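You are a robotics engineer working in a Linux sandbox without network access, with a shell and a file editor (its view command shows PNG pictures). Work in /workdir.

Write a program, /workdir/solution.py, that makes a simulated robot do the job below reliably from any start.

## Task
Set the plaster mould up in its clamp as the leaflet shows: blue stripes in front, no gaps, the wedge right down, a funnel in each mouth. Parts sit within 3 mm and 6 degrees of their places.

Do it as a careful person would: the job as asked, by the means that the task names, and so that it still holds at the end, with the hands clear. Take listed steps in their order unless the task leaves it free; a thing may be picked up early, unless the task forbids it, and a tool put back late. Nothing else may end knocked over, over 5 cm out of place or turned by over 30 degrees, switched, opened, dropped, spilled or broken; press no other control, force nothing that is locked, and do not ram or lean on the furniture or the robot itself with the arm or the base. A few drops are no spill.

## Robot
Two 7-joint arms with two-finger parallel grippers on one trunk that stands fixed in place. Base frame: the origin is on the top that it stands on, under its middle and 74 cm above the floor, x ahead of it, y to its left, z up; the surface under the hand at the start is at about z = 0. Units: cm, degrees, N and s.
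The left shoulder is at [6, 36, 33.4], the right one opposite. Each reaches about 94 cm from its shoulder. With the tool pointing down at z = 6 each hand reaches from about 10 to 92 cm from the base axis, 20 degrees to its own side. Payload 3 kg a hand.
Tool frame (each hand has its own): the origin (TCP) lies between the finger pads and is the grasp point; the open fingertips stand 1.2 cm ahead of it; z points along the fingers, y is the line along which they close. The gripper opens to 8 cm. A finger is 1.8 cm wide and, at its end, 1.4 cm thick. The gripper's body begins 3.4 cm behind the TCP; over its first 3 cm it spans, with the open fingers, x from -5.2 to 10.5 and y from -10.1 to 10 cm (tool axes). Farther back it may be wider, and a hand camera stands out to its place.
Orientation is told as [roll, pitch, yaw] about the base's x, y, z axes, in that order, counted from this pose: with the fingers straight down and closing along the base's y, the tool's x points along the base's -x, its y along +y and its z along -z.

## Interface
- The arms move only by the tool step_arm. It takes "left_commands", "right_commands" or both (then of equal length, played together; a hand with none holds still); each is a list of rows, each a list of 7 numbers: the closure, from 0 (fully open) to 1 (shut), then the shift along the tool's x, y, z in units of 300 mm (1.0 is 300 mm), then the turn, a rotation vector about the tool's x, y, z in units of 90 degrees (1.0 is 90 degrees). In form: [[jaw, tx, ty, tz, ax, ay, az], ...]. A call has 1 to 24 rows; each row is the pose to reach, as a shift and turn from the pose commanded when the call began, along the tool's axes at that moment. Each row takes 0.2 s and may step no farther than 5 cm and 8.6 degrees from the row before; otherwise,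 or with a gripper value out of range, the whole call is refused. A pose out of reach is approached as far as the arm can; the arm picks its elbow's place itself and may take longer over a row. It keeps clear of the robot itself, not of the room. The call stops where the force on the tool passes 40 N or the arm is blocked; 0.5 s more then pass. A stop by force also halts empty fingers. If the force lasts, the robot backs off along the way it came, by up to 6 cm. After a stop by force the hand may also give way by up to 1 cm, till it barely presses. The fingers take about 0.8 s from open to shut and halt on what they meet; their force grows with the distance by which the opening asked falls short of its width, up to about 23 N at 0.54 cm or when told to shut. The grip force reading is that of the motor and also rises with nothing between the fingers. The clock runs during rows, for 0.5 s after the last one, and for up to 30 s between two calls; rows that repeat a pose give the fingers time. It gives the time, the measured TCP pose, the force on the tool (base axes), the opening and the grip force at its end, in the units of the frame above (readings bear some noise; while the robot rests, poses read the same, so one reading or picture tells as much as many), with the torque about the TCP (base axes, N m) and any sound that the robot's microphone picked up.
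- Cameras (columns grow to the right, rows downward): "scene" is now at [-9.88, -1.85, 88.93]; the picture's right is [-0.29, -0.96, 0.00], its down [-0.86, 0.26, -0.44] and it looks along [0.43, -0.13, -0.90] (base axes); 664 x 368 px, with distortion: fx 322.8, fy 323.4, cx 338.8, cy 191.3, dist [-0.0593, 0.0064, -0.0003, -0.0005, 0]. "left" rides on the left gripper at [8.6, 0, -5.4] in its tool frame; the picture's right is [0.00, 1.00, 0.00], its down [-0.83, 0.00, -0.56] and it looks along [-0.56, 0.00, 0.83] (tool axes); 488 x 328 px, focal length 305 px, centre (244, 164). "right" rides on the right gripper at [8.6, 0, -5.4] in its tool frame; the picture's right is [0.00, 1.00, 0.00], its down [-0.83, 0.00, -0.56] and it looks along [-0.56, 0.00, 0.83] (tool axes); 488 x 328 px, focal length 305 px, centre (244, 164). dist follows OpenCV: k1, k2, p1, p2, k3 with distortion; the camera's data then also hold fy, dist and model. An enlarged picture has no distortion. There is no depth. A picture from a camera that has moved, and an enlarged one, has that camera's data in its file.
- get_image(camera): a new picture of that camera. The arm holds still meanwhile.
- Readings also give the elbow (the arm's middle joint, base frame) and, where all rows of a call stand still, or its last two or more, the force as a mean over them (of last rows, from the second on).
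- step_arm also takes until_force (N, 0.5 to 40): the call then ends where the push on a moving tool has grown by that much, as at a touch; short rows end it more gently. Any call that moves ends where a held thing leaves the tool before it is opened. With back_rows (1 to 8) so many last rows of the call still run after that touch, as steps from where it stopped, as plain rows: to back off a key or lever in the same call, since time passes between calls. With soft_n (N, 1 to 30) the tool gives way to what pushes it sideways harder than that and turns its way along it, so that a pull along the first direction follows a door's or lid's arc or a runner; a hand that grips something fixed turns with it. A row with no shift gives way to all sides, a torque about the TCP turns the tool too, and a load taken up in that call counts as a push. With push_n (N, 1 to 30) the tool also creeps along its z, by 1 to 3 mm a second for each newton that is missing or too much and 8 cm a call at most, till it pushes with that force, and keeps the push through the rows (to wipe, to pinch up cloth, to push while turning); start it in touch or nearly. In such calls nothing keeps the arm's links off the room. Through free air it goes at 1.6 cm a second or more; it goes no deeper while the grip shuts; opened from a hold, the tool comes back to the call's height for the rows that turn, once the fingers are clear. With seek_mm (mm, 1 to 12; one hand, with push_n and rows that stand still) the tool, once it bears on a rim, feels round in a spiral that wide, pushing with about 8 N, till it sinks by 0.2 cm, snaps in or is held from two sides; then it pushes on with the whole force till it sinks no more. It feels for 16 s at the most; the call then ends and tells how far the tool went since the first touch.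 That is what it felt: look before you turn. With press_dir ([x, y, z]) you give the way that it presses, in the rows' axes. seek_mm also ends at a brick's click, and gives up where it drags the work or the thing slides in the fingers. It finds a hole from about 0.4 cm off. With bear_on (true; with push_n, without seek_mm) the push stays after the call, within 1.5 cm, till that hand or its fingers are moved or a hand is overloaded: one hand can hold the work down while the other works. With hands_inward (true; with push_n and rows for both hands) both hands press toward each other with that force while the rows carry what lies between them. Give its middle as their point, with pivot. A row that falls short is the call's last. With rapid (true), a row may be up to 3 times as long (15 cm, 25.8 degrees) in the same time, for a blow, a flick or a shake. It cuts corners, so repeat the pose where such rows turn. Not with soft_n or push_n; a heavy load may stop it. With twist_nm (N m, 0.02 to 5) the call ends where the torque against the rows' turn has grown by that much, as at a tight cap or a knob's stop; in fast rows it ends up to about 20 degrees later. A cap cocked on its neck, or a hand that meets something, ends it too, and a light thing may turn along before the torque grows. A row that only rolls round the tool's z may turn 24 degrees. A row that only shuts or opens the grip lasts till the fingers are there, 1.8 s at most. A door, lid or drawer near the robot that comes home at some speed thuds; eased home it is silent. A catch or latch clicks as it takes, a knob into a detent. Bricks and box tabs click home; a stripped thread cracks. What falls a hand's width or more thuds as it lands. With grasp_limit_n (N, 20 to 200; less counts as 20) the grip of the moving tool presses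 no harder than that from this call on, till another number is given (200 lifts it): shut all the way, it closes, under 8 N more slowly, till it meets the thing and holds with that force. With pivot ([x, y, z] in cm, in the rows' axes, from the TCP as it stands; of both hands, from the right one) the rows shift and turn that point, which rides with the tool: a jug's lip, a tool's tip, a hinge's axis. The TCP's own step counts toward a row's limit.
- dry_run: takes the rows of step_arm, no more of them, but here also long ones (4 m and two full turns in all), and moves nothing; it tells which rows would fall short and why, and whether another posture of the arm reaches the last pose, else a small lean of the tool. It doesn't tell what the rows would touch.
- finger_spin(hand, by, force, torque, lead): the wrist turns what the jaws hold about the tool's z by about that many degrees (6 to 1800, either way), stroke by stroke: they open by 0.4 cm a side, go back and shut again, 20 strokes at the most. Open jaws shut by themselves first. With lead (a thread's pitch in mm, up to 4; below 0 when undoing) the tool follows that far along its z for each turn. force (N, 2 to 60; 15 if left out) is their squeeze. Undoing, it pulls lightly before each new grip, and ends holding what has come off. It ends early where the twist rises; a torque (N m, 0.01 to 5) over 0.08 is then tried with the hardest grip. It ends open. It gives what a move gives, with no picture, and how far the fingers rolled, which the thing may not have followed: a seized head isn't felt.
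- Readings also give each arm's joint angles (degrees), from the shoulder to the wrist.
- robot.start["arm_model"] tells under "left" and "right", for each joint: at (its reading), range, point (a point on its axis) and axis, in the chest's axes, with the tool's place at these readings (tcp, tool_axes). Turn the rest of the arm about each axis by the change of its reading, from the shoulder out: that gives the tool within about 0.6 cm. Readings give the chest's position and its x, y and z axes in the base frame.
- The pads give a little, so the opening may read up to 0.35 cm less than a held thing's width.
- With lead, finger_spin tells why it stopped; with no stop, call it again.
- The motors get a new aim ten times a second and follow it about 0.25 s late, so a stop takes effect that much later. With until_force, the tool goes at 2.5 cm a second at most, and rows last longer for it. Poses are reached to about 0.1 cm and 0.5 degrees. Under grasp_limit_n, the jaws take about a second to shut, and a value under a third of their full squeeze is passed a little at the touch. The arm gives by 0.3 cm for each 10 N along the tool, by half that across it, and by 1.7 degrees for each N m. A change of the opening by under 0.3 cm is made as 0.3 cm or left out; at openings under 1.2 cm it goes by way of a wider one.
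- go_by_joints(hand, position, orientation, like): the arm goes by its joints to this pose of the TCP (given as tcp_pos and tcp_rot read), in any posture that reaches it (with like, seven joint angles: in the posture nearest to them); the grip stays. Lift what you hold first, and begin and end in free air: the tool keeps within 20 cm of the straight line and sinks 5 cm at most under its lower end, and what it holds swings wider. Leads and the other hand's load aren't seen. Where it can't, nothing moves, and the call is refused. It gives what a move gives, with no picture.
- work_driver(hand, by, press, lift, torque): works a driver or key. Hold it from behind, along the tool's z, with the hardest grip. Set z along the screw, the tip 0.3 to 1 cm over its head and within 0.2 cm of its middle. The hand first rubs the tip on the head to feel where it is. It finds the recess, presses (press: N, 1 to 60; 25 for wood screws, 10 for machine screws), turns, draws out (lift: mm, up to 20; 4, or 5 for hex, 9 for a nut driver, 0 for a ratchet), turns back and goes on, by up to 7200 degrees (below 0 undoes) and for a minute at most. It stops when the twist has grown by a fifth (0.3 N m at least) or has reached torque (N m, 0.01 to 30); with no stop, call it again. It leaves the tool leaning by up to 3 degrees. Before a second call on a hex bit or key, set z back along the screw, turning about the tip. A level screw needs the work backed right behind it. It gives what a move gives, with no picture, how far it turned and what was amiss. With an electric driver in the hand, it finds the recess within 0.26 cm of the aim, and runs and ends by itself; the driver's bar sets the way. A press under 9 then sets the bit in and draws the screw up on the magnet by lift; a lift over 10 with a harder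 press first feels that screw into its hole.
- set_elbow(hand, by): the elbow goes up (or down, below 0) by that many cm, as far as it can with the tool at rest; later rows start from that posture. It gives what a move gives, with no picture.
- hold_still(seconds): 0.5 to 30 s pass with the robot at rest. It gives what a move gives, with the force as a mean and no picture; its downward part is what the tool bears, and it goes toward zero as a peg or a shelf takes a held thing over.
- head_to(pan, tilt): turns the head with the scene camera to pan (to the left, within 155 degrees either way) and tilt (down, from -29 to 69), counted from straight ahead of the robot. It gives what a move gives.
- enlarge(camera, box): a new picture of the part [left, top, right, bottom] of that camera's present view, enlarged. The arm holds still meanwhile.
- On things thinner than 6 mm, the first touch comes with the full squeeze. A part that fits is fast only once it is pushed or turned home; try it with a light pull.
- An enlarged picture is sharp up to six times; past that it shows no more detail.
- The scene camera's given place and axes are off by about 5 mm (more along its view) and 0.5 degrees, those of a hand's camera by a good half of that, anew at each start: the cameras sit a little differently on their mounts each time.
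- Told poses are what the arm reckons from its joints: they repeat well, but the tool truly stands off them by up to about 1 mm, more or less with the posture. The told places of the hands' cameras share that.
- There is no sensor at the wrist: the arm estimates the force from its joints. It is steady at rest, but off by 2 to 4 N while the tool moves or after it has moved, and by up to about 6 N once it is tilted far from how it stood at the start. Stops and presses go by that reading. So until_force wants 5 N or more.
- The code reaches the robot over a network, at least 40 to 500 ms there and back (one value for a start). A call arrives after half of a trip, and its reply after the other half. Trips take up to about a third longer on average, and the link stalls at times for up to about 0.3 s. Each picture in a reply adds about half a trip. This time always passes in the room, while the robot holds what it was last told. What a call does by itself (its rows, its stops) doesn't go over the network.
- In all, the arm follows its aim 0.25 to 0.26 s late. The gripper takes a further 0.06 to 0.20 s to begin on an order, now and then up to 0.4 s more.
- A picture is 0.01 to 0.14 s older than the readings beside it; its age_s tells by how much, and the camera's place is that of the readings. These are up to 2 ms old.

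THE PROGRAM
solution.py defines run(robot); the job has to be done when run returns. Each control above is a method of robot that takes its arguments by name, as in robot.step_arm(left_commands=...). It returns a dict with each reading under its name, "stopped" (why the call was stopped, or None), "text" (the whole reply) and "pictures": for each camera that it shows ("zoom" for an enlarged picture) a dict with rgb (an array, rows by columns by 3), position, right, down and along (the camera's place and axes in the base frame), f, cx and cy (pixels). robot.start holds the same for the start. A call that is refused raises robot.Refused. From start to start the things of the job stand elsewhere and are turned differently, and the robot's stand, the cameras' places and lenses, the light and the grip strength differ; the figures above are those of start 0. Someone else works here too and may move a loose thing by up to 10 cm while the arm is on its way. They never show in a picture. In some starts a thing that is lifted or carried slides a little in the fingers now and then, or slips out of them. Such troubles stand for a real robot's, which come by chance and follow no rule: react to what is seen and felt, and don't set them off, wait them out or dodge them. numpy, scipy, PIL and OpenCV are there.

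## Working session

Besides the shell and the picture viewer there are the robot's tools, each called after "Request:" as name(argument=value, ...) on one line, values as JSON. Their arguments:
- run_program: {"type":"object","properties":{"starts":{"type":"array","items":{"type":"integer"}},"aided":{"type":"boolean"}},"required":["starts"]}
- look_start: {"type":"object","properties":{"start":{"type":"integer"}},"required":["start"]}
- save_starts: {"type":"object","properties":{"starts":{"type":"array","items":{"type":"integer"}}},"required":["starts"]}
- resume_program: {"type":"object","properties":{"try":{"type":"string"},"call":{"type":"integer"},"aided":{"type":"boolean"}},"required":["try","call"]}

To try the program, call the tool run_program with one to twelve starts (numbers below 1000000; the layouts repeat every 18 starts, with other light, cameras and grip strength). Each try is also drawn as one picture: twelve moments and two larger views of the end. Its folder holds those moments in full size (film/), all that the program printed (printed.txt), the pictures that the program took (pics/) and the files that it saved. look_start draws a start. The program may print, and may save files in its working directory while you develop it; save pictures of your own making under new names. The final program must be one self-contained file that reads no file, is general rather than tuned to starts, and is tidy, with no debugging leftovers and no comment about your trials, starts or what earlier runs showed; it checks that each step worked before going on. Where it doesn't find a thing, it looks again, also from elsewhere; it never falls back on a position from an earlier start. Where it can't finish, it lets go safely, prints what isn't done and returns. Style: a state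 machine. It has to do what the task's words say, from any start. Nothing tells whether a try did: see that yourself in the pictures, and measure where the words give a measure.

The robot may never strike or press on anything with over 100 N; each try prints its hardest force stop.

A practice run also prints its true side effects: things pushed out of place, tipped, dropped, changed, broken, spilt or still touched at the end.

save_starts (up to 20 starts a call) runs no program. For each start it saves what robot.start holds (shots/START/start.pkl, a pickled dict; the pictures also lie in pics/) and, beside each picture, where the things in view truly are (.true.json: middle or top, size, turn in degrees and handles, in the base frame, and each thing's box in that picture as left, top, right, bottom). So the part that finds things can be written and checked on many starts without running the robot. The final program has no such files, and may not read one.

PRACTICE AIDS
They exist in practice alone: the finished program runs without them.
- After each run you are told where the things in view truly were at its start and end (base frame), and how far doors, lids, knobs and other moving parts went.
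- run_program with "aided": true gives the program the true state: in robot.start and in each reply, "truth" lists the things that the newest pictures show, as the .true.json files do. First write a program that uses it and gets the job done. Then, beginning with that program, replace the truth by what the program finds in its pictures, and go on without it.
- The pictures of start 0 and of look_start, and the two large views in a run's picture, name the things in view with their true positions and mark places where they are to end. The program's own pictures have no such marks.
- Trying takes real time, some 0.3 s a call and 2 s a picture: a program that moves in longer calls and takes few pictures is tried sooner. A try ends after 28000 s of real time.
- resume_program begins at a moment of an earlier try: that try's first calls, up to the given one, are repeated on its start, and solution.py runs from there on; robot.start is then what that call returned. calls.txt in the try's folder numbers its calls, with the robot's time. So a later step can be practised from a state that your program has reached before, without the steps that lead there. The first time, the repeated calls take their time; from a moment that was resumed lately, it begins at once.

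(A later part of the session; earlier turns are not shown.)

```bash
cd /workdir; cat src/40_vision.py src/45_finding.py
```

```text
# ---------------------------------------------------------------- pictures and pose fitting

# Each paint as ranges of its tint, counted from the table's.
PAINTS = {
    "cream": ((-0.14, 0.08), (-0.42, -0.05), (-0.25, 0.0)),
    "paper": ((-0.12, 0.12), (-0.50, -0.14), (-0.30, -0.05)),
    "slate": ((-0.12, 0.14), (-0.80, -0.33), (-0.40, -0.15)),
    "wood": ((-0.50, -0.06), (0.04, 0.75), (-0.10, 0.22)),
    "brown": ((-0.22, 0.22), (0.14, 1.30), (0.07, 0.70)),
    "red": ((0.30, 1.80), (0.25, 2.20), (0.30, 2.00)),
    "yellow": ((-2.60, -0.28), (0.22, 2.80), (-0.07, 0.45)),
}
LEVEL = (5.0, 5.0, 0.001, 0.01, 0.01, 45.0)
ABOUT_LEVEL = (5.0, 5.0, 0.3, 0.4, 0.4, 45.0)
NEARBY = (0.2, 0.2, 0.001, 0.01, 0.01, 1.0)
NUDGED = (0.2, 0.2, 0.1, 0.1, 0.1, 0.3)
UNTURNED = (5.0, 5.0, 0.001, 0.01, 0.01, 0.01)
FIXED = (0.001,) * 6
IN_JAWS = (1.0, 0.1, 1.0, 1.0, 15.0, 1.0)
ANY_WAY = (5.0, 5.0, 2.0, 15.0, 15.0, 45.0)
MOUNT_SPREAD = (0.3, 0.3, 0.4, 0.35, 0.35, 0.35)


def twisted(twist):
    return frame(twist[:3], rotation_matrix(twist[3:]))


def tint(rgb):
    """Logarithms of red and blue against green, of red against blue, and of red against green."""
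    return np.log(rgb + 4.0) @ np.array([[1, 1, 1], [-2, 0, -1], [1, -1, 0]], np.float32)


@dataclass
class Eye:
    """What is learnt about one camera: how it truly sits on its mount, and the tint the table has for it."""
    mount: np.ndarray = field(default_factory=lambda: np.zeros(6))
    table: np.ndarray = None
    calibrated: bool = False


class View:
    """One picture without distortion, or several enlargements of the same sight pasted together."""

    def __init__(self, eye, pictures, robot_balls):
        first = pictures[0]
        self.eye, self.robot_balls = eye, robot_balls
        self.told = frame(first["position"], Rotation.from_matrix(
            np.transpose([first["right"], first["down"], first["along"]])).as_matrix())
        self.focal = max(picture["f"] for picture in pictures)
        self.middle = np.array([first["cx"], first["cy"]]) * self.focal / first["f"]
        self.size = (np.array(first["rgb"].shape[1::-1]) * self.focal / first["f"]).astype(int)
        image = self.enlarged(first)
        for picture in pictures[1:]:
            tile = self.enlarged(picture)
            inside = cv2.erode((tile.min(2) > 0).astype(np.uint8), None, iterations=2)[..., None]
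            x, y, width, height = cv2.boundingRect(inside)
            part, tile, inside = (array[y:y + height, x:x + width] for array in (image, tile, inside))
            gain = cv2.blur(part * inside + 1e-3, (61, 61)) / cv2.blur(tile * inside + 1e-3, (61, 61))
            np.copyto(part, tile * gain, where=inside > 0)
        self.image = cv2.GaussianBlur(image, (0, 0), 0.7)
        if eye.table is None:
            ground = np.stack(np.meshgrid(np.arange(10, 46), np.arange(-60, 61, 2), [0.0]), -1).reshape(-1, 3)
            eye.table = np.median(tint(self.colours(self.project(ground[self.sees(ground, ())]))), axis=0)

    def enlarged(self, picture):
        scale = self.focal / picture["f"]
        corner = self.middle - scale * np.array([picture["cx"], picture["cy"]]) + (scale - 1) / 2
        return cv2.warpAffine(picture["rgb"].astype(np.float32) + 0.5, np.c_[scale * np.eye(2), corner], tuple(self.size))

    @property
    def pose(self):
        return self.told @ twisted(self.eye.mount)

    def project(self, points):
        local = apply(inverse(self.pose), points)
        return self.middle + self.focal * local[..., :2] / np.maximum(local[..., 2:], 0.01)

    def shows(self, points, margin=4):
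        pixels = self.project(points)
        return ((pixels > margin) & (pixels < self.size - margin)).all(-1)

    def footprint(self, area, level):
        """The bounds of that part of an area on a level which lies in the picture, or None."""
        places = np.stack(np.meshgrid(*(np.linspace(low, high, 40) for low, high in area), [level]), -1).reshape(-1, 3)
        shown = places[self.shows(places), :2]
        return bounds(shown) if len(shown) else None

    def colours(self, pixels):
        if pixels.size == 0:
            return np.zeros((*pixels.shape[:-1], 3))
        grid = (pixels - 0.5).astype(np.float32).reshape(len(pixels), -1, 2)
        found = cv2.remap(self.image, grid, None, cv2.INTER_LINEAR, borderMode=cv2.BORDER_REPLICATE)
        return found.reshape(*pixels.shape[:-1], 3)

    def painted(self, colours, paint):
        shade = tint(colours) - self.eye.table
        low, high = np.transpose(PAINTS[paint])
        return ((shade > low) & (shade < high)).all(-1)

    def sees(self, points, cover):
        """Which points lie in the picture with neither the robot nor the given things in front of them."""
        eye = self.pose[:3, 3]
        rays, balls = points - eye, self.robot_balls[:, :3] - eye
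        nearest = np.clip(rays @ balls.T / (rays * rays).sum(1, keepdims=True), 0, 1)[..., None] * rays[:, None]
        seen = self.shows(points) & (np.linalg.norm(nearest - balls, axis=2) > self.robot_balls[:, 3]).all(1)
        for thing in cover:
            if seen.any():
                back = inverse(thing.pose)
                seen[seen] = ~thing.kind.shape.hides(apply(back, points[seen]), apply(back, eye))
        return seen

    def outline(self, thing, cover):
        """Indices of the thing's edge points that should show as edges."""
        shape = thing.kind.shape
        sight = unit(apply(inverse(thing.pose), self.pose[:3, 3]) - shape.points)
        facing = np.einsum("nij,nj->ni", shape.normals, sight)
        rim = facing.prod(1) < 0
        chosen = np.flatnonzero(rim | (shape.sharp & (facing.min(1) > 0.12)))
        return chosen[self.sees(apply(thing.pose, shape.points[chosen]), [thing, *cover])]

    def find_edges(self, points, tangents, reach):
        """For each edge point: where the nearest clear edge lies within reach (cm), its normal and its contrast."""
        pixels = self.project(points)
        along = unit(self.project(points + 0.01 * tangents) - pixels)
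        across = along[:, ::-1] * (-1, 1)
        span = max(2.0, reach * self.focal / np.linalg.norm(points.mean(0) - self.pose[:3, 3]))
        offsets = np.arange(-np.ceil(span) - 1.5, np.ceil(span) + 1.6, 0.5)
        line = pixels[:, None] + offsets[:, None] * across[:, None]
        profile = sum(self.colours(line + side * along[:, None]) for side in (-2, 0, 2)) / 3
        slope = np.linalg.norm(profile[:, 4:] - profile[:, :-4], axis=2) / np.sqrt(profile[:, 2:-2].mean(2) / 100 + 0.1)
        before, here, after, offsets = slope[:, :-2], slope[:, 1:-1], slope[:, 2:], offsets[3:-3]
        merit = ((here > before) & (here >= after)) * np.minimum(here, 30) * np.exp(-1.4 * (offsets / span) ** 2)
        best = np.arange(len(points)), merit.argmax(1)
        fine = 0.25 * (before - after)[best] / np.minimum((before - 2 * here + after)[best], -1e-6)
        return pixels + (offsets[best[1]] + fine)[:, None] * across, across, here[best] * (merit[best] > 0), span


def alignment(things, views, cover, spread, reaches, axes=np.eye(3), eye=None):
    """The motion that lays the edges of a rigid group of things on those of the pictures.

    spread tells how freely the group may shift and turn along the axes; a given eye has its mount fitted as well.
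    """
    middle, twist = frame(things[0].centre, axes), np.zeros(6)
    stiffness = np.r_[spread, MOUNT_SPREAD if eye else np.full(6, 1e-6)] ** -2.0

    def motion():
        return middle @ twisted(twist) @ inverse(middle)

    for reach in reaches:
        group, matches = [Thing(thing.kind, motion() @ thing.pose) for thing in things], []
        for view, (thing, now) in itertools.product(views, zip(things, group)):
            chosen = view.outline(now, [*cover, *(other for other in group if other is not now)])
            if len(chosen):
                points, tangents = now.kind.shape.points[chosen], now.kind.shape.tangents[chosen]
                found = view.find_edges(apply(now.pose, points), tangents @ now.pose[:3, :3].T, reach)
                matches.append((view, apply(thing.pose, points), *found))
        for _ in range(3):
            now, normal = motion(), np.diag(stiffness)
            pull = stiffness * np.r_[twist, eye.mount if eye else np.zeros(6)]
            for view, unmoved, pixels, across, contrast, span in matches:
                points = apply(now, unmoved)
                local = apply(inverse(view.pose), points)
                misses = ((view.project(points) - pixels) * across).sum(1)
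                slope = np.c_[across, -(across * local[:, :2]).sum(1) / local[:, 2]] * view.focal / local[:, 2:]
                in_axes = slope @ view.pose[:3, :3].T @ axes
                jacobian = np.c_[in_axes, np.radians(np.cross((points - (now @ middle)[:3, 3]) @ axes, in_axes)),
                                 -slope, -np.radians(np.cross(local, slope))]
                weights = np.clip((contrast - 6) / 20, 0, 1) / (1 + (misses / max(0.6, span / 4)) ** 2) / 2
                normal += jacobian.T @ (weights[:, None] * jacobian)
                pull += jacobian.T @ (weights * misses)
            step = np.linalg.solve(normal, -pull)
            twist = twist + step[:6]
            if eye:
                eye.mount = eye.mount + step[6:]
    return motion()


def fit(thing, views, cover, spread=LEVEL, reaches=(0.8, 0.5, 0.3, 0.15), **options):
    return Thing(thing.kind, alignment([thing], views, cover, spread, reaches, **options) @ thing.pose)


def edges_found(thing, view, chosen, slack=0.08):
    """For each chosen edge point of the thing, from 0 to 1, whether the picture has an edge there."""
    if not len(chosen):
        return np.zeros(0)
    points = apply(thing.pose, thing.kind.shape.points[chosen])
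    pixels, _, contrast, span = view.find_edges(points, thing.kind.shape.tangents[chosen] @ thing.pose[:3, :3].T, 2 * slack)
    return np.clip((contrast - 5) / 8, 0, 1) * (np.linalg.norm(pixels - view.project(points), axis=1) < max(1.2, span / 2))


def evidence(thing, view, cover):
    """How well the thing's edges and paint agree with the picture, and the share of it that should be in sight."""
    shape, eye = thing.kind.shape, apply(inverse(thing.pose), view.pose[:3, 3])
    facing = (shape.skin_normals * unit(eye - shape.skin)).sum(1)
    front = (facing > 0.15) & ~shape.hides(shape.skin, eye)
    skin, weights = apply(thing.pose, shape.skin[front]), facing[front]
    seen, found = view.sees(skin, cover), edges_found(thing, view, view.outline(thing, cover))
    if len(found) < 8 or not seen.any():
        return 0.0, 0.0
    painted = np.average(view.painted(view.colours(view.project(skin[seen])), thing.kind.colour), weights=weights[seen])
    return found.mean() * min(1.0, painted / 0.7), np.average(seen, weights=weights)


def agreement(thing, views, cover, enough=0.5):
    """How well the pictures show the thing at its place or very near it, from 0 to 1."""
    views = [view for view in views if view.shows(apply(thing.pose, thing.kind.shape.skin[::10])).any()]
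    rated = [evidence(fit(thing, [view], cover, NEARBY, (0.4, 0.2)), view, cover) for view in views]
    in_sight = sum(share for _, share in rated)
    return sum(score * share for score, share in rated) / max(in_sight, (enough * in_sight) ** 0.5, 1e-6)


def stripe_shows(thing, view, cover):
    """1 if a mould piece's blue stripe is where it should be, -1 if it is not, 0 if that place is out of sight."""
    stripe = apply(thing.pose, [(x, -WIDTH / 2, STRIPE) for x in np.linspace(-1, 1, 7)])
    stripe = stripe[view.sees(stripe, cover) & (unit(stripe - view.pose[:3, 3]) @ thing.pose[:3, 1] > 0.25)]
    if len(stripe) < 3:
        return 0
    across = np.array([-1.0, -0.12, 0, 0.12, 1.0])[:, None] * thing.pose[:3, 2]
    warmth = tint(view.colours(view.project(stripe[:, None] + across)))[..., 1]
    return 1 if np.median(warmth[:, [0, 4]].min(1) - warmth[:, 1:4].min(1)) > 0.3 else -1


def identify(thing, views, cover):
    """The lookalike of the thing that the pictures show, and by how many cm of edges and stripe it beats the next."""
    def support(guess, view):
        guess = fit(guess, [view], cover, NEARBY, (0.3, 0.15))
        found = edges_found(guess, view, view.outline(guess, cover), slack=0.06)
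        return 0.3 * (2 * found - 1).sum() + (4 * stripe_shows(guess, view, cover) if guess.kind in MOULD_KINDS else 0)

    guesses = [fit(guess, views, cover, ANY_WAY, (0.3, 0.15)) for guess in lookalikes(thing)]
    supports = np.array([sum(support(guess, view) for view in views) for guess in guesses])
    return guesses[supports.argmax()], supports.max() - np.sort(np.r_[supports, -np.inf])[-2]
# ---------------------------------------------------------------- finding things

CELL, DIRECTIONS = 0.25, 12
TABLE = np.array([(-4.0, 72.0), (-100.0, 100.0)])


def resting(kind, up, base=0.0):
    """Pose of a thing with the given direction of its own upward, its centre over the origin and its foot at base."""
    up = unit(up)
    rotation = turn(unit(np.cross(up, EZ)) if abs(up[2]) < 1 else EX, angle_of(up, EZ))
    x, y, _ = rotation @ kind.shape.centre
    return frame((-x, -y, base - (kind.shape.corners @ rotation[2]).min()), rotation)


class Template:
    """The level outline by which a thing that rests one way up is known from above."""

    def __init__(self, kind, up=EZ, base=0.0, level=None, band=0.8, yaws=(0, 360), tries=2, odds=1.0, bare=()):
        self.kind, self.pose, self.tries, self.odds, shape = kind, resting(kind, up, base), tries, odds, kind.shape
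        self.bare = apply(self.pose, np.reshape(bare, (-1, 3)))[:, :2]
        points, skin, rotation = apply(self.pose, shape.points), apply(self.pose, shape.skin), self.pose[:3, :3]
        tangents, upward = shape.tangents @ rotation.T, shape.normals @ rotation[2]
        above = apply(inverse(self.pose), (0, -1, 500))
        on_top = (shape.skin_normals @ rotation[2] > 0.3) & ~shape.hides(shape.skin, above)
        self.level = np.median(skin[on_top, 2]) if level is None else level
        edge = (upward.max(1) > 0.05) & (shape.sharp | (upward.min(1) <= 0.05)) & ~shape.hides(shape.points, above)
        edge = self.spread(edge & (np.abs(points[:, 2] - self.level) < band) & (np.abs(tangents[:, 2]) < 0.95), 50)
        self.outline, self.slopes = points[edge, :2], np.degrees(np.arctan2(tangents[edge, 1], tangents[edge, 0]))
        self.inside = skin[self.spread(on_top & (np.abs(skin[:, 2] - self.level) < band), 16), :2]
        self.radius = np.linalg.norm(np.r_[self.outline, self.inside, self.bare], axis=1).max()
        self.yaws = np.arange(*yaws, min(12.0, 36 / self.radius))

    @staticmethod
    def spread(mask, count):
        chosen = np.flatnonzero(mask)
        return chosen[np.linspace(0, len(chosen) - 1, min(count, len(chosen))).astype(int)]

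    def flatten(self, view, area):
        """The picture as it lies on this template's level, and the place of each of its cells."""
        xs, ys = (np.arange(low - self.radius - 1, high + self.radius + 1, CELL) for low, high in area)
        places = np.stack(np.meshgrid(xs, ys, [self.level], indexing="ij"), -1)[:, :, 0]
        pixels = view.project(places)
        steps = [np.gradient(pixels, axis=axis) / 4 for axis in (0, 1)]
        flat = sum(view.colours(pixels + a * steps[0] + b * steps[1]) for a in (-1, 1) for b in (-1, 1)) / 4
        return flat, view.shows(places), places

    def match(self, view, area):
        """Likely poses within the area, the best first."""
        area = view.footprint(area, self.level)
        if area is None:
            return []
        flat, shown, places = self.flatten(view, area)
        paint = (view.painted(flat, self.kind.colour) & shown).astype(np.uint8)
        if paint.sum() < 20:
            return []
        gx, gy = (cv2.Sobel(flat, -1, *order) / 4 / np.sqrt(flat.mean(2, keepdims=True) / 100 + 0.1) for order in ((0, 1), (1, 0)))
        xx, xy, yy = (gx * gx).sum(2), (gx * gy).sum(2), (gy * gy).sum(2)
        angles = np.radians(np.arange(DIRECTIONS) * 180 / DIRECTIONS).astype(np.float32)
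        across = [np.sqrt(np.abs(xx * s * s - 2 * xy * s * c + yy * c * c)) for s, c in zip(np.sin(angles), np.cos(angles))]
        strength = [np.clip((across[i] - 1.6 * across[i - DIRECTIONS // 2] - 3) / 4, 0, 5) for i in range(DIRECTIONS)]
        answers = [np.rint((a + cv2.dilate(a, None)) / 2).astype(np.uint8) for a in strength]
        margin = int(self.radius / CELL) + 2
        rows, columns = np.array(paint.shape) - 2 * margin

        def window(image, offset):
            i, j = margin + np.rint(offset / CELL).astype(int)
            return image[i:i + rows, j:j + columns]

        best, best_yaw = np.zeros((rows, columns), np.int16), np.zeros((rows, columns))
        for yaw in self.yaws:
            spin = turn(EZ, yaw)[:2, :2].T
            directions = np.rint((self.slopes + yaw) * DIRECTIONS / 180).astype(int) % DIRECTIONS
            edges = sum(window(answers[d], offset) for d, offset in zip(directions, self.outline @ spin))
            painted = sum(window(paint, offset) for offset in self.inside @ spin).astype(np.int16)
            score = edges * (painted - sum(window(paint, offset) for offset in self.bare @ spin))
            best_yaw[score > best] = yaw
            best = np.maximum(best, score)
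        share = best / (5 * len(self.outline) * len(self.inside))
        peaks, poses = np.argwhere((best == cv2.dilate(best, np.ones((7, 7)))) & (share > 0.2)), []
        for i, j in sorted(peaks, key=lambda peak: -share[tuple(peak)])[:200]:
            pose = frame((*places[i + margin, j + margin, :2], 0), turn(EZ, best_yaw[i, j])) @ self.pose
            if all(distance(pose, other) > max(1.0, self.radius / 10) for other in poses):
                poses.append(pose)
        return poses


FACING, HALF, ROUND = (-140, -40), (0, 180), (0, 1)
WEDGE_SLANT, FUNNEL_SIDE = unit((10.4, 0, -1.29)), unit((0.92, 0, 0.39))
TEMPLATES = [
    Template(LEAFLET, base=0.7, level=1.2, band=2.5, yaws=FACING, tries=8, bare=[(x, -2, 0) for x in np.linspace(-20, 20, 14)]),
    Template(CLAMP, level=1.4, band=1.1, yaws=FACING), Template(STAND, yaws=HALF),
    Template(MIDDLE_PIECE, yaws=HALF, tries=8), Template(KEYED_END, tries=10), Template(BLOCK, yaws=HALF, tries=3),
    Template(WEDGE, base=0.5), Template(WEDGE, -WEDGE_SLANT), Template(FUNNEL, base=0.9, yaws=ROUND, tries=8),
    Template(FUNNEL, FUNNEL_SIDE, level=1.8, band=1.8, tries=4, odds=0.9),
    Template(FUNNEL, -EZ, level=1.0, band=1.2, yaws=ROUND, odds=0.8), Template(KEYED_END, EX, odds=0.85),
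    Template(MIDDLE_PIECE, EX, odds=0.85), Template(WEDGE, EY, odds=0.85), Template(WEDGE, -EY, odds=0.85),
    *(Template(kind, up, yaws=HALF, odds=0.8) for kind, up in (
        (MIDDLE_PIECE, EY), (MIDDLE_PIECE, -EZ), (KEYED_END, -EX), (KEYED_END, EY), (KEYED_END, -EZ), (BLOCK, EX), (BLOCK, EY))),
]


def overlap(thing, others, allowed=0.7):
    solid = [other.boxes for other in others if STAND not in (thing.kind, other.kind)]
    return bool(solid) and thing.kind.boxes.gap(thing.pose, Boxes.joined(solid))[0] < -allowed


def settle_on(guess, view, cover):
    """The best of several fits from near a rough guess; long things have many parallel edges to mistake."""
    starts = [guess, Thing(WEDGE, about(guess.centre, EZ, 180) @ guess.pose)] if guess.kind is WEDGE else [guess]
    if guess.kind.shape.radius > 8:
        starts = [Thing(guess.kind, guess.pose @ frame((x, y, 0))) for x in (-1, 0, 1) for y in (-0.6, 0, 0.6)]
    spread = ABOUT_LEVEL if guess.kind.shape.radius > 8 else LEVEL
    fits = [fit(start, [view], cover, spread, reaches=(0.7, 0.4, 0.2)) for start in starts]
    return max(((evidence(thing, view, cover)[0], thing) for thing in fits), key=lambda pair: pair[0])


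def discover(views, wanted, area, known):
    """The wanted kinds of things, at most as often as they are listed, that the pictures show in the area."""
    candidates, wanted, found = [], list(wanted), []
    for view, template in itertools.product(views, [template for template in TEMPLATES if template.kind in wanted]):
        guesses = (Thing(template.kind, pose) for pose in template.match(view, area))
        guesses = (g for g in guesses if not overlap(g, known, 1.2) and view.sees(apply(g.pose, g.kind.shape.corners), known).any())
        for guess in itertools.islice(guesses, template.tries):
            score, thing = settle_on(guess, view, known)
            if score > 0.35:
                candidates.append((template.odds * agreement(thing, views, known), template.odds, thing))
    for score, odds, thing in sorted(candidates, key=lambda candidate: -candidate[0]):
        others = known + found
        if score > 0.3 and thing.kind in wanted and not overlap(thing, others):
            if odds * agreement(thing, views, others, enough=0.3 * len(views) ** 0.5) > 0.45:
                wanted.remove(thing.kind)
                found.append(thing)
    return found


def relocate(thing, view, cover):
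    """The thing as a first close picture shows it, which may be a little off the place where it was seen from afar."""
    starts = [Thing(thing.kind, shifted(thing.pose, (x, y, 0))) for x, y in ((0, 0), (1, 0), (-1, 0), (0, 1), (0, -1))]
    return max((settle_on(start, view, cover) for start in starts), key=lambda pair: pair[0])[1]


def settled(thing):
    """The thing's pose, with a funnel turned about its own axis so that its y is level."""
    if thing.kind is not FUNNEL:
        return thing.pose
    up = thing.pose[2, :3]
    return thing.pose @ frame(rotation=turn(EZ, np.degrees(np.arctan2(up[1], up[0])) if abs(up[2]) < 0.98 else 0))


def held_pose(thing, view, tool):
    """Where a thing is in the jaws; it may have slid or turned between the pads since it was last seen."""
    def attempt(shift, degrees):
        start = Thing(thing.kind, tool @ frame(shift, turn(EY, degrees)) @ inverse(tool) @ thing.pose)
        found = fit(start, [view], (), IN_JAWS, (0.5, 0.3, 0.15, 0.08), axes=tool[:3, :3])
        return evidence(found, view, ())[0], found.pose

    score, pose = attempt((0, 0, 0), 0)
    if score < 0.7:
        slides = itertools.product((-0.6, 0, 0.6), (0,), (-0.6, 0, 0.6, 1.2))
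        score, pose = max((attempt(*start) for start in itertools.product(slides, (-20, -10, 0, 10, 20))), key=lambda pair: pair[0])
    return pose if score > 0.4 else thing.pose


def mismatch(thing, other):
    """The farthest that a point of the thing is from the same point of the other; a funnel may be turned about its axis."""
    points = np.array([(0, 0, 0), (0, 0, 4.0)]) if thing.kind is FUNNEL else thing.kind.shape.corners
    return np.linalg.norm(apply(thing.pose, points) - apply(other.pose, points), axis=1).max()


def in_place(thing, place):
    return mismatch(thing, place) < 0.4


def close_sights(thing, cover, earlier):
    """Sights for examining a thing: from the side, unhidden, showing two faces, and unlike the earlier views."""
    sights, facing = [], heading(thing.pose @ frame(rotation=turn(EZ, 90)))
    for bearing, elevation, reach in itertools.product(facing + np.arange(15, 360, 30), (42, 54, 66), (21, 27)):
        direction = turn(EZ, bearing) @ turn(EY, -elevation) @ EX
        points, eye = apply(thing.pose, thing.kind.shape.skin[::20]), thing.centre + reach * direction
        hidden = np.any([o.kind.shape.hides(apply(inverse(o.pose), points), apply(inverse(o.pose), eye)) for o in cover], 0).mean()
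        alike = sum(max(0, 50 - angle_of(direction, view.pose[:3, 3] - thing.centre)) / 12 for view in earlier)
        askew = abs(abs(np.cos(np.radians(bearing - facing))) - 0.8)
        sights.append((bearing, elevation, reach, 5 * hidden + alike + 2 * askew + abs(elevation - 48) / 15 + (reach - 21) / 10))
    return sorted(sights, key=lambda sight: sight[3])
```

```bash
cd /workdir; cat src/50_body.py src/55_robot.py src/60_planning.py
```

```text
# ---------------------------------------------------------------- the robot's own body

HAND_CAMERA = frame((8.6, 0, -5.4), np.transpose([EY, unit((-0.83, 0, -0.56)), unit((-0.56, 0, 0.83))]))
FULLY_OPEN = 8.0
LOOKOUT, ASIDE = np.array([15.0, -35, 0, 115, 0, 95, -20]), np.array([-10.0, -35, 0, 115, 0, 95, -20])
MAST = plain_kind("camera mast", "", [
    brick(-5.2, 5.2, -5.2, 5.2, 0, 8), brick(-12, 8, -3, 3, 8, 12.5), brick(-5, 2, -2.2, 2.2, 12.5, 28),
    brick(-11, -1, -2.2, 2.2, 28, 50), brick(-16, -8, -2.5, 2.5, 50, 80)], spacing=5)
ARM_BASE = plain_kind("arm base", "", [
    brick(-15.5, 7.2, -9.5, 9.5, 0, 3), brick(-13, 6.5, -7.5, 7.5, 3, 14), brick(-6.5, 6.5, -6.5, 6.5, 14, 30)], spacing=5)


def hand_boxes(width):
    """The gripper with its camera and wrist, in the tool frame."""
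    half = width / 2
    return Boxes.spanning(
        (-0.9, 0.9, half, half + 1.4, -2.0, 1.2), (-0.9, 0.9, -half - 1.4, -half, -2.0, 1.2),
        (-1.05, 1.05, half, half + 2.5, -3.4, -1.4), (-1.05, 1.05, -half - 2.5, -half, -3.4, -1.4),
        (-2.0, 2.0, -10.2, 10.2, -11.0, -3.4), (-5.2, -2.0, -1.7, 1.7, -8.2, -4.5), (8.0, 11.0, -1.3, 1.3, -8.5, -5.0),
        (2.0, 9.0, -0.7, 0.7, -10.0, -7.0), (-4.5, 4.5, -10.0, 10.0, -15.5, -11.0))


def finger_balls(tool, width):
    balls = np.array([(0, side * (width / 2 + out), z, radius) for side in (-1, 1)
                      for out, z, radius in ((0.8, 0.5, 1.35), (0.8, -0.7, 1.35), (1.4, -2.2, 1.8), (1.4, -3.8, 2.0))])
    return np.c_[apply(tool, balls[:, :3]), balls[:, 3]]


def arm_balls(chain, angles):
    """Balls (x, y, z, radius) that cover an arm from its shoulder to its flange, for a stack of postures."""
    links = chain.links(angles)
    elbow, wrist = (apply(links[..., i, :, :], chain.points[i][None]) for i in (3, 4))
    flange = apply(links[..., 6, :, :] @ chain.tool, [(0, 0, -16), (0, 0, -23)])
    shoulder = apply(links[..., 0, :, :], chain.shoulder + np.array([[-6], [0], [6]]) * chain.axes[1])
    upper = chain.shoulder + np.array([[0.25], [0.5], [0.75], [1.0]]) * (elbow - chain.shoulder)
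    fore = elbow + np.array([[0.2], [0.4], [0.6], [0.8], [1.0]]) * (wrist - elbow)
    centres = np.concatenate([shoulder, upper, fore, flange], -2)
    radii = np.array([7.5, 7.5, 7.5, 8.0, 8.0, 9.0, 10.0, 9.0, 8.0, 9.5, 10.5, 9.0, 6.0, 7.5])
    return np.concatenate([centres, np.broadcast_to(radii[:, None], (*centres.shape[:-1], 1))], -1)
# ---------------------------------------------------------------- driving the robot

class Trouble(Exception):
    """Something did not go as planned."""


class Rig:
    """The robot with its latest readings."""

    def __init__(self, robot):
        self.robot, self.readings = robot, dict(robot.start)
        chest = frame(self.readings["chest position"], np.transpose(self.readings["chest axes"]))
        self.hands = [Hand(self, side, Chain(self.readings["arm_model"][side], chest)) for side in HANDS]
        self.head_eye = Eye()

    def call(self, control, **arguments):
        try:
            reply = getattr(self.robot, control)(**arguments)
        except self.robot.Refused as refusal:
            raise Trouble(f"{control} was refused: {refusal}") from None
        self.readings.update(reply)
        return reply

    def balls(self):
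        return np.vstack([part for hand in self.hands
                          for part in (finger_balls(hand.pose, hand.width), arm_balls(hand.chain, hand.angles))])

    def overview(self, pan):
        """A sharp picture of the table from the head, pasted together from enlargements."""
        self.call("head_to", pan=pan, tilt=62)
        self.call("hold_still", seconds=0.5)
        height, width = self.robot.start["pictures"]["scene"]["rgb"].shape[:2]
        boxes = [(0, 0, 1, 1)] + [(x, y, x + 0.32, y + 0.34) for x in (0.08, 0.34, 0.6) for y in (0.1, 0.38, 0.66)]
        pictures = [self.call("enlarge", camera="scene", box=[int(v) for v in np.multiply(box, (width, height) * 2)])
                    for box in boxes]
        return View(self.head_eye, [reply["pictures"]["zoom"] for reply in pictures], self.balls())


class Hand:
    def __init__(self, rig, side, chain):
        self.rig, self.side, self.chain = rig, side, chain
        self.eye, self.closure = Eye(), 0.0

    @property
    def other(self):
        return next(hand for hand in self.rig.hands if hand is not self)

    def reading(self, name):
        return np.array(self.rig.readings[f"{self.side}_{name}"], float)

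    @property
    def pose(self):
        rotation = Rotation.from_euler("xyz", self.reading("tcp_rot"), degrees=True).as_matrix()
        return frame(self.reading("tcp_pos"), rotation @ TOOL_DOWN)

    @property
    def angles(self):
        return self.reading("joint angles")

    @property
    def width(self):
        return float(self.reading("gripper_width"))

    def rows(self, goal, speed):
        change = inverse(self.pose) @ goal
        shift, spin = change[:3, 3], rotation_vector(change[:3, :3])
        count = int(np.clip(np.ceil(max(np.linalg.norm(shift) / (0.2 * speed), np.linalg.norm(spin) / 5)), 1, 24))
        return {f"{self.side}_commands": [[self.closure, *(share * shift / 30).tolist(), *(share * spin / 90).tolist()]
                                          for share in np.arange(1, count + 1) / count]}

    def glide(self, goal, speed=8.0, **options):
        """Go straight towards the goal at the speed (cm/s); tells whether nothing stopped the move."""
        return not self.rig.call("step_arm", **self.rows(goal, speed), **options)["stopped"]

    def reach(self, goal, speed=2.5, force=8):
        """Go straight towards the goal until something pushes back; tells whether the tool got there."""
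        return self.glide(goal, speed, until_force=force) and distance(self.pose, goal) < 0.5

    def ease(self):
        """Take the load off the tool by giving way to it."""
        self.rest()

    def push(self, force):
        self.rig.call("step_arm", **{f"{self.side}_commands": [[self.closure, 0, 0, 0, 0, 0, 0]] * 10}, push_n=force)

    def swing(self, angles):
        goal = self.chain.tool_pose(angles)
        orientation = Rotation.from_matrix(goal[:3, :3] @ TOOL_DOWN).as_euler("xyz", degrees=True)
        reply = self.rig.call("go_by_joints", hand=self.side, position=goal[:3, 3].tolist(),
                              orientation=orientation.tolist(), like=angles.tolist())
        if reply["stopped"] or distance(self.pose, goal) > 2:
            raise Trouble(f"the {self.side} arm was stopped on its way: {reply['stopped']}")

    def set_jaws(self, width):
        self.closure = float(np.clip(1 - width / FULLY_OPEN, 0, 1))
        self.rig.call("step_arm", **{f"{self.side}_commands": [[self.closure, 0, 0, 0, 0, 0, 0]] * 2})

    def rest(self):
        self.rig.call("hold_still", seconds=0.5)

    def look(self):
        self.rest()
        picture = self.rig.call("get_image", camera=self.side)["pictures"][self.side]
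        return View(self.eye, [picture], self.rig.balls())
# ---------------------------------------------------------------- planning

HOVER, SAFE_GAP, TIGHT_GAP, STEEPEST = 9.0, 1.5, 0.3, 62
COMFORT = np.array([20, 20, 20, 14, 20, 20, 20])


def awkwardness(poses):
    """Cost of tool poses by how far the fingers lean and their closing line slopes; infinite where it is too far."""
    lean = np.degrees(np.arccos(np.clip(-poses[..., 2, 2], -1, 1)))
    slope = np.degrees(np.arcsin(np.clip(np.abs(poses[..., 2, 1]), 0, 1)))
    return np.where((lean < STEEPEST) & (slope < 25), (lean / 30) ** 2 + (slope / 8) ** 2, np.inf)


@dataclass
class Grasps:
    """Ways to hold a thing: tool poses in its frame, its width there, how far the jaws open for it and how poor each is."""
    poses: np.ndarray
    widths: np.ndarray
    openings: np.ndarray
    costs: np.ndarray


def grasps_of(kind, *families):
    """Each family is a closing axis, a width, the play of the open jaws and grasp points with their costs."""
    rows = []
    for axis, width, play, points in families:
        for sign, angle in itertools.product((1, -1), range(0, 360, 5)):
            z = turn(unit(axis), angle) @ unit(np.cross(axis, np.cross(axis, EZ)))
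            rotation = np.transpose([np.cross(sign * unit(axis), z), sign * unit(axis), z])
            rows += [(frame(point, rotation), width, min(FULLY_OPEN, width + play), cost) for *point, cost in points]
    poses, widths, openings, costs = map(np.array, zip(*rows))
    free = hand_boxes(FULLY_OPEN).gap(poses, kind.boxes) > 0.65
    return Grasps(poses[free], widths[free], openings[free], costs[free])


def slab_grasps(kind, thickness, height):
    side = max(0.5, thickness / 2 - 1.1)
    levels = ((height - 2.1, 0.0), (height - 1.5, 0.3), (height - 0.9, 1.0), (height - 0.2, 2.5),
              (height / 2, 0.0), (2.1, 0.0), (1.2, 0.5))
    return grasps_of(kind, (EY, WIDTH, 2.0, [(x, 0, z, cost + abs(x)) for x in (-side, 0, side) for z, cost in levels]),
                     (EX, thickness, 2.0, [(0, y, z, cost + 2) for y in (-1.9, 1.9) for z, cost in levels]))


GRASPS = {
    KEYED_END: slab_grasps(KEYED_END, END, HEIGHT), SOCKETED_END: slab_grasps(SOCKETED_END, END, HEIGHT),
    MIDDLE_PIECE: slab_grasps(MIDDLE_PIECE, MIDDLE, HEIGHT), BLOCK: slab_grasps(BLOCK, PAD, 7.0),
    WEDGE: grasps_of(WEDGE, (EY, 4.4, 1.6, [((1.56 + z / 8) * (0.5 + share), 0, z, abs(z - 8.4) / 3 + 2 * abs(share))
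                                            for share in (-0.4, -0.2, 0, 0.2, 0.4) for z in (1.4, 3.0, 4.7, 6.5, 8.4, 9.3, 10.1)]),
                     (EX + WEDGE_SLANT, 2.3, 2.4, [(1.15, y, 5.8, 2 + abs(y)) for y in (-1, 0, 1)])),
    FUNNEL: grasps_of(FUNNEL, *((turn(EZ, yaw) @ EY, 3.5, 1.2, [(0, 0, 3.2, 0.0), (0, 0, 3.7, 0.4), (0, 0, 4.2, 2.0)])
                                for yaw in range(0, 180, 15))),
}


@dataclass
class Transfer:
    """How a hand takes a thing to a goal pose: the grasp, and the postures above the thing and above the goal."""
    hand: Hand
    thing: Thing
    grasp: np.ndarray
    width: float
    opening: float
    goal: np.ndarray
    above_thing: np.ndarray
    above_goal: np.ndarray
    cost: float
    final: bool = False


def cheapest(transfers, good_enough=2.5):
    best = None
    for transfer in filter(None, transfers):
        best = transfer if best is None or transfer.cost < best.cost else best
        if best.cost < good_enough:
            break
    return best


class Planner:
    """Finds grasps, postures and ways for one hand among the things as they stand."""

    def __init__(self, hand, other_angles, things, limits):
        self.hand, self.chain, self.estimates = hand, hand.chain, {}
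        self.other_arm = arm_balls(hand.other.chain, other_angles)
        surroundings = [limits, hand_boxes(FULLY_OPEN).at(hand.other.chain.tool_pose(other_angles))]
        self.for_hand = Boxes.joined(surroundings + [thing.boxes for thing in things])
        self.for_arm = Boxes.joined(surroundings + [
            thing.boxes for thing in things if np.linalg.norm(thing.pose[:2, 3] - self.chain.shoulder[:2]) > 1])

    def hand_gap(self, poses, boxes):
        to_other_arm = boxes.gap_to_points(apply(inverse(poses), self.other_arm[:, :3])) - self.other_arm[:, 3]
        return np.minimum(boxes.gap(poses, self.for_hand), to_other_arm.min(-1))

    def arm_gap(self, angles):
        balls = arm_balls(self.chain, angles)
        to_other_arm = np.linalg.norm(balls[..., None, :3] - self.other_arm[:, :3], axis=-1) - self.other_arm[:, 3]
        return (np.minimum(self.for_arm.gap_to_points(balls[..., :3]), to_other_arm.min(-1)) - balls[..., 3]).min(-1)

    def crowding(self, poses, openings, shifts):
        """Cost of tool poses by the room that the hand has there and at the shifts from there; infinite with too little."""
        gaps = np.zeros(len(poses))
        for opening in np.unique(openings):
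            chosen = openings == opening
            gaps[chosen] = np.min([self.hand_gap(shifted(poses[chosen], shift), hand_boxes(opening)) for shift in shifts], 0)
        return np.where(gaps > TIGHT_GAP, 2 * np.maximum(0, SAFE_GAP - gaps) ** 2, np.inf)

    def strain(self, angles):
        """How awkward postures are: twisted out of the arm's plane, or near the ends of the joints."""
        near_end = np.maximum(0, COMFORT - self.chain.slack(angles)) / 8
        return (angles[..., 2] / 60) ** 2 + (angles[..., 4] / 70) ** 2 + (near_end ** 2).sum(-1)

    def follow(self, angles, goal):
        """The posture in which the arm would end if its tool went straight to the goal, or None."""
        start = self.chain.tool_pose(angles)
        count = int(np.ceil(distance(start, goal) / 5 - 0.01))
        for pose in blend(start, goal, np.arange(1, count + 1) / count) if count else ():
            options = self.chain.postures(pose)
            if not len(options):
                return None
            nearest = options[np.argmin(np.linalg.norm(options - angles, axis=1) + 3 * self.strain(options))]
            if np.abs(nearest - angles).max() > 25 or self.chain.slack(nearest).min() < 3 or self.arm_gap(nearest) < 0:
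                return None
            angles = nearest
        return angles

    def above(self, pose, height=HOVER):
        """The cost and the posture of the easiest way to be above the pose and go straight down to it."""
        options = self.chain.postures(pose)
        options = options[self.chain.slack(options).min(1) > 3]
        options = options[self.arm_gap(options) > 0.5] if len(options) else options
        costs = self.strain(options) + np.abs(options - self.hand.angles).max(1, initial=0) / 150
        for i in np.argsort(costs)[:12:4]:
            upper = self.follow(options[i], raised(pose, height))
            if upper is not None:
                return (costs[i] + self.strain(upper)) / 2, upper
        return np.inf, None

    def estimate(self, pose):
        """The cost of being above the pose, taken from a pose next to it where that is known."""
        key = (*np.rint(pose[:3, 3] / 3), *np.rint(pose[:3, 1:3].ravel() * 8))
        if key not in self.estimates:
            self.estimates[key] = self.above(pose)[0]
        return self.estimates[key]

    def transfer(self, thing, goals, lead, held=None):
        """The best way to take the thing to one of the goals (pose, cost), coming down a lead beside it, or None."""
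        grasps, upward = held or GRASPS[thing.kind], np.array([0, 2, 5, HOVER])[:, None] * EZ
        picks = thing.pose @ grasps.poses
        pick_costs = np.zeros(len(picks)) if held else grasps.costs + awkwardness(picks)
        usable = np.flatnonzero(np.isfinite(pick_costs))
        if not held:
            pick_costs[usable] += self.crowding(picks[usable], grasps.openings[usable], upward)
        goals = [(pose @ symmetry, cost) for pose, cost in goals for symmetry in symmetries(thing.kind)]
        poses, goal_costs = map(np.array, zip(*goals))
        leaning = frame(rotation=poses[:, None, :3, :3] @ grasps.poses[usable, :3, :3])
        totals = goal_costs[:, None] + pick_costs[usable] + awkwardness(leaning)
        order = np.argsort(totals, axis=None)[:min(4000, np.isfinite(totals).sum())]
        goal_of, grasp_of, totals = order // len(usable), usable[order % len(usable)], totals.ravel()[order]
        places = poses[goal_of] @ grasps.poses[grasp_of]
        totals += self.crowding(places, grasps.openings[grasp_of], [0 * lead, *(upward + lead)])
        totals += self.crowding(places, grasps.widths[grasp_of], [0 * lead, lead]) / 2
        best, bound = None, np.inf
        for n in np.argsort(totals)[:np.isfinite(totals).sum()]:
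            i, place = grasp_of[n], shifted(places[n], lead)
            rough = totals[n] + (0 if held or totals[n] >= bound else self.estimate(picks[i]))
            if rough < bound and rough + self.estimate(place) < bound:
                (pick_cost, start), (place_cost, end) = (0, None) if held else self.above(picks[i]), self.above(place)
                if totals[n] + pick_cost + place_cost < bound:
                    bound = totals[n] + pick_cost + place_cost
                    best = Transfer(self.hand, thing, grasps.poses[i], grasps.widths[i], grasps.openings[i],
                                    poses[goal_of[n]], start, end, bound)
        return best

    def path(self, start, end):
        return start + np.linspace(0, 1, 3 + int(np.abs(end - start).max() / 2.5))[:, None] * (end - start)

    def route(self, goal, boxes):
        """Postures through which the arm swings to the goal without touching anything, or None."""
        def stations(angles):
            pose = self.chain.tool_pose(angles)
            higher = [self.follow(angles, raised(pose, height)) for height in (7, 16)]
            side = np.sign(self.chain.axes[0, 2])
            bearing = side * angle_about(EZ, EX, pose[:3, 3] - self.chain.shoulder)
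            aloft = np.array([np.clip(bearing, -90, 50), -15, 0, 115, 0, 80, angles[6]])
            return [[]] + [[h] for h in higher if h is not None] + [[h, aloft] for h in higher[:1] if h is not None] + [[aloft]]

        def length(stops):
            return sum(np.abs(b - a).max() + 15 for a, b in zip(stops, stops[1:]))

        start = self.hand.angles
        ends = np.array([start, goal])
        hand_margin = min(SAFE_GAP, self.hand_gap(self.chain.tool_pose(ends), boxes).min() - 0.2)
        arm_margin = min(SAFE_GAP, self.arm_gap(ends).min() - 0.2)

        def free(a, b):
            path = self.path(a, b)
            return self.arm_gap(path).min() > arm_margin and self.hand_gap(self.chain.tool_pose(path), boxes).min() > hand_margin

        if free(start, goal):
            return self.legs(start, goal)
        for stops in sorted(([start, *up, *down[::-1], goal] for up in stations(start) for down in stations(goal)), key=length):
            if all(free(a, b) for a, b in zip(stops, stops[1:])):
                return [leg for a, b in zip(stops, stops[1:]) for leg in self.legs(a, b)]
        return None

    def legs(self, start, end):
        """A swing cut into parts on which the tool keeps near the straight line, as the robot asks."""
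        points = self.chain.tool_pose(self.path(start, end))[:, :3, 3]
        line = np.linspace(points[0], points[-1], len(points))
        if np.linalg.norm(points - line, axis=1).max() < 12 and points[:, 2].min() > line[:, 2].min() - 3:
            return [end]
        return self.legs(start, (start + end) / 2) + self.legs((start + end) / 2, end)

    def viewpoints(self, target, sights):
        """Postures that aim the hand's camera at the target from the sights (bearing, elevation, range, cost), the best first."""
        bearing, elevation, reach, costs = np.transpose(sights)
        level = turn(EZ, bearing) @ EX
        along = -(np.cos(np.radians(elevation))[:, None] * level + np.sin(np.radians(elevation))[:, None] * EZ)
        right = np.cross(level, EZ)
        cameras = frame(target - reach[:, None] * along, np.stack([right, np.cross(along, right), along], -1))
        poses = cameras @ inverse(HAND_CAMERA)
        free = np.flatnonzero(self.hand_gap(poses, hand_boxes(FULLY_OPEN)) > SAFE_GAP + 0.5)
        ways = [(costs[i] + cost, posture) for i in free for cost, posture in [self.above(poses[i], 0)] if posture is not None]
        return [posture for _, posture in sorted(ways, key=lambda way: way[0])]
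```

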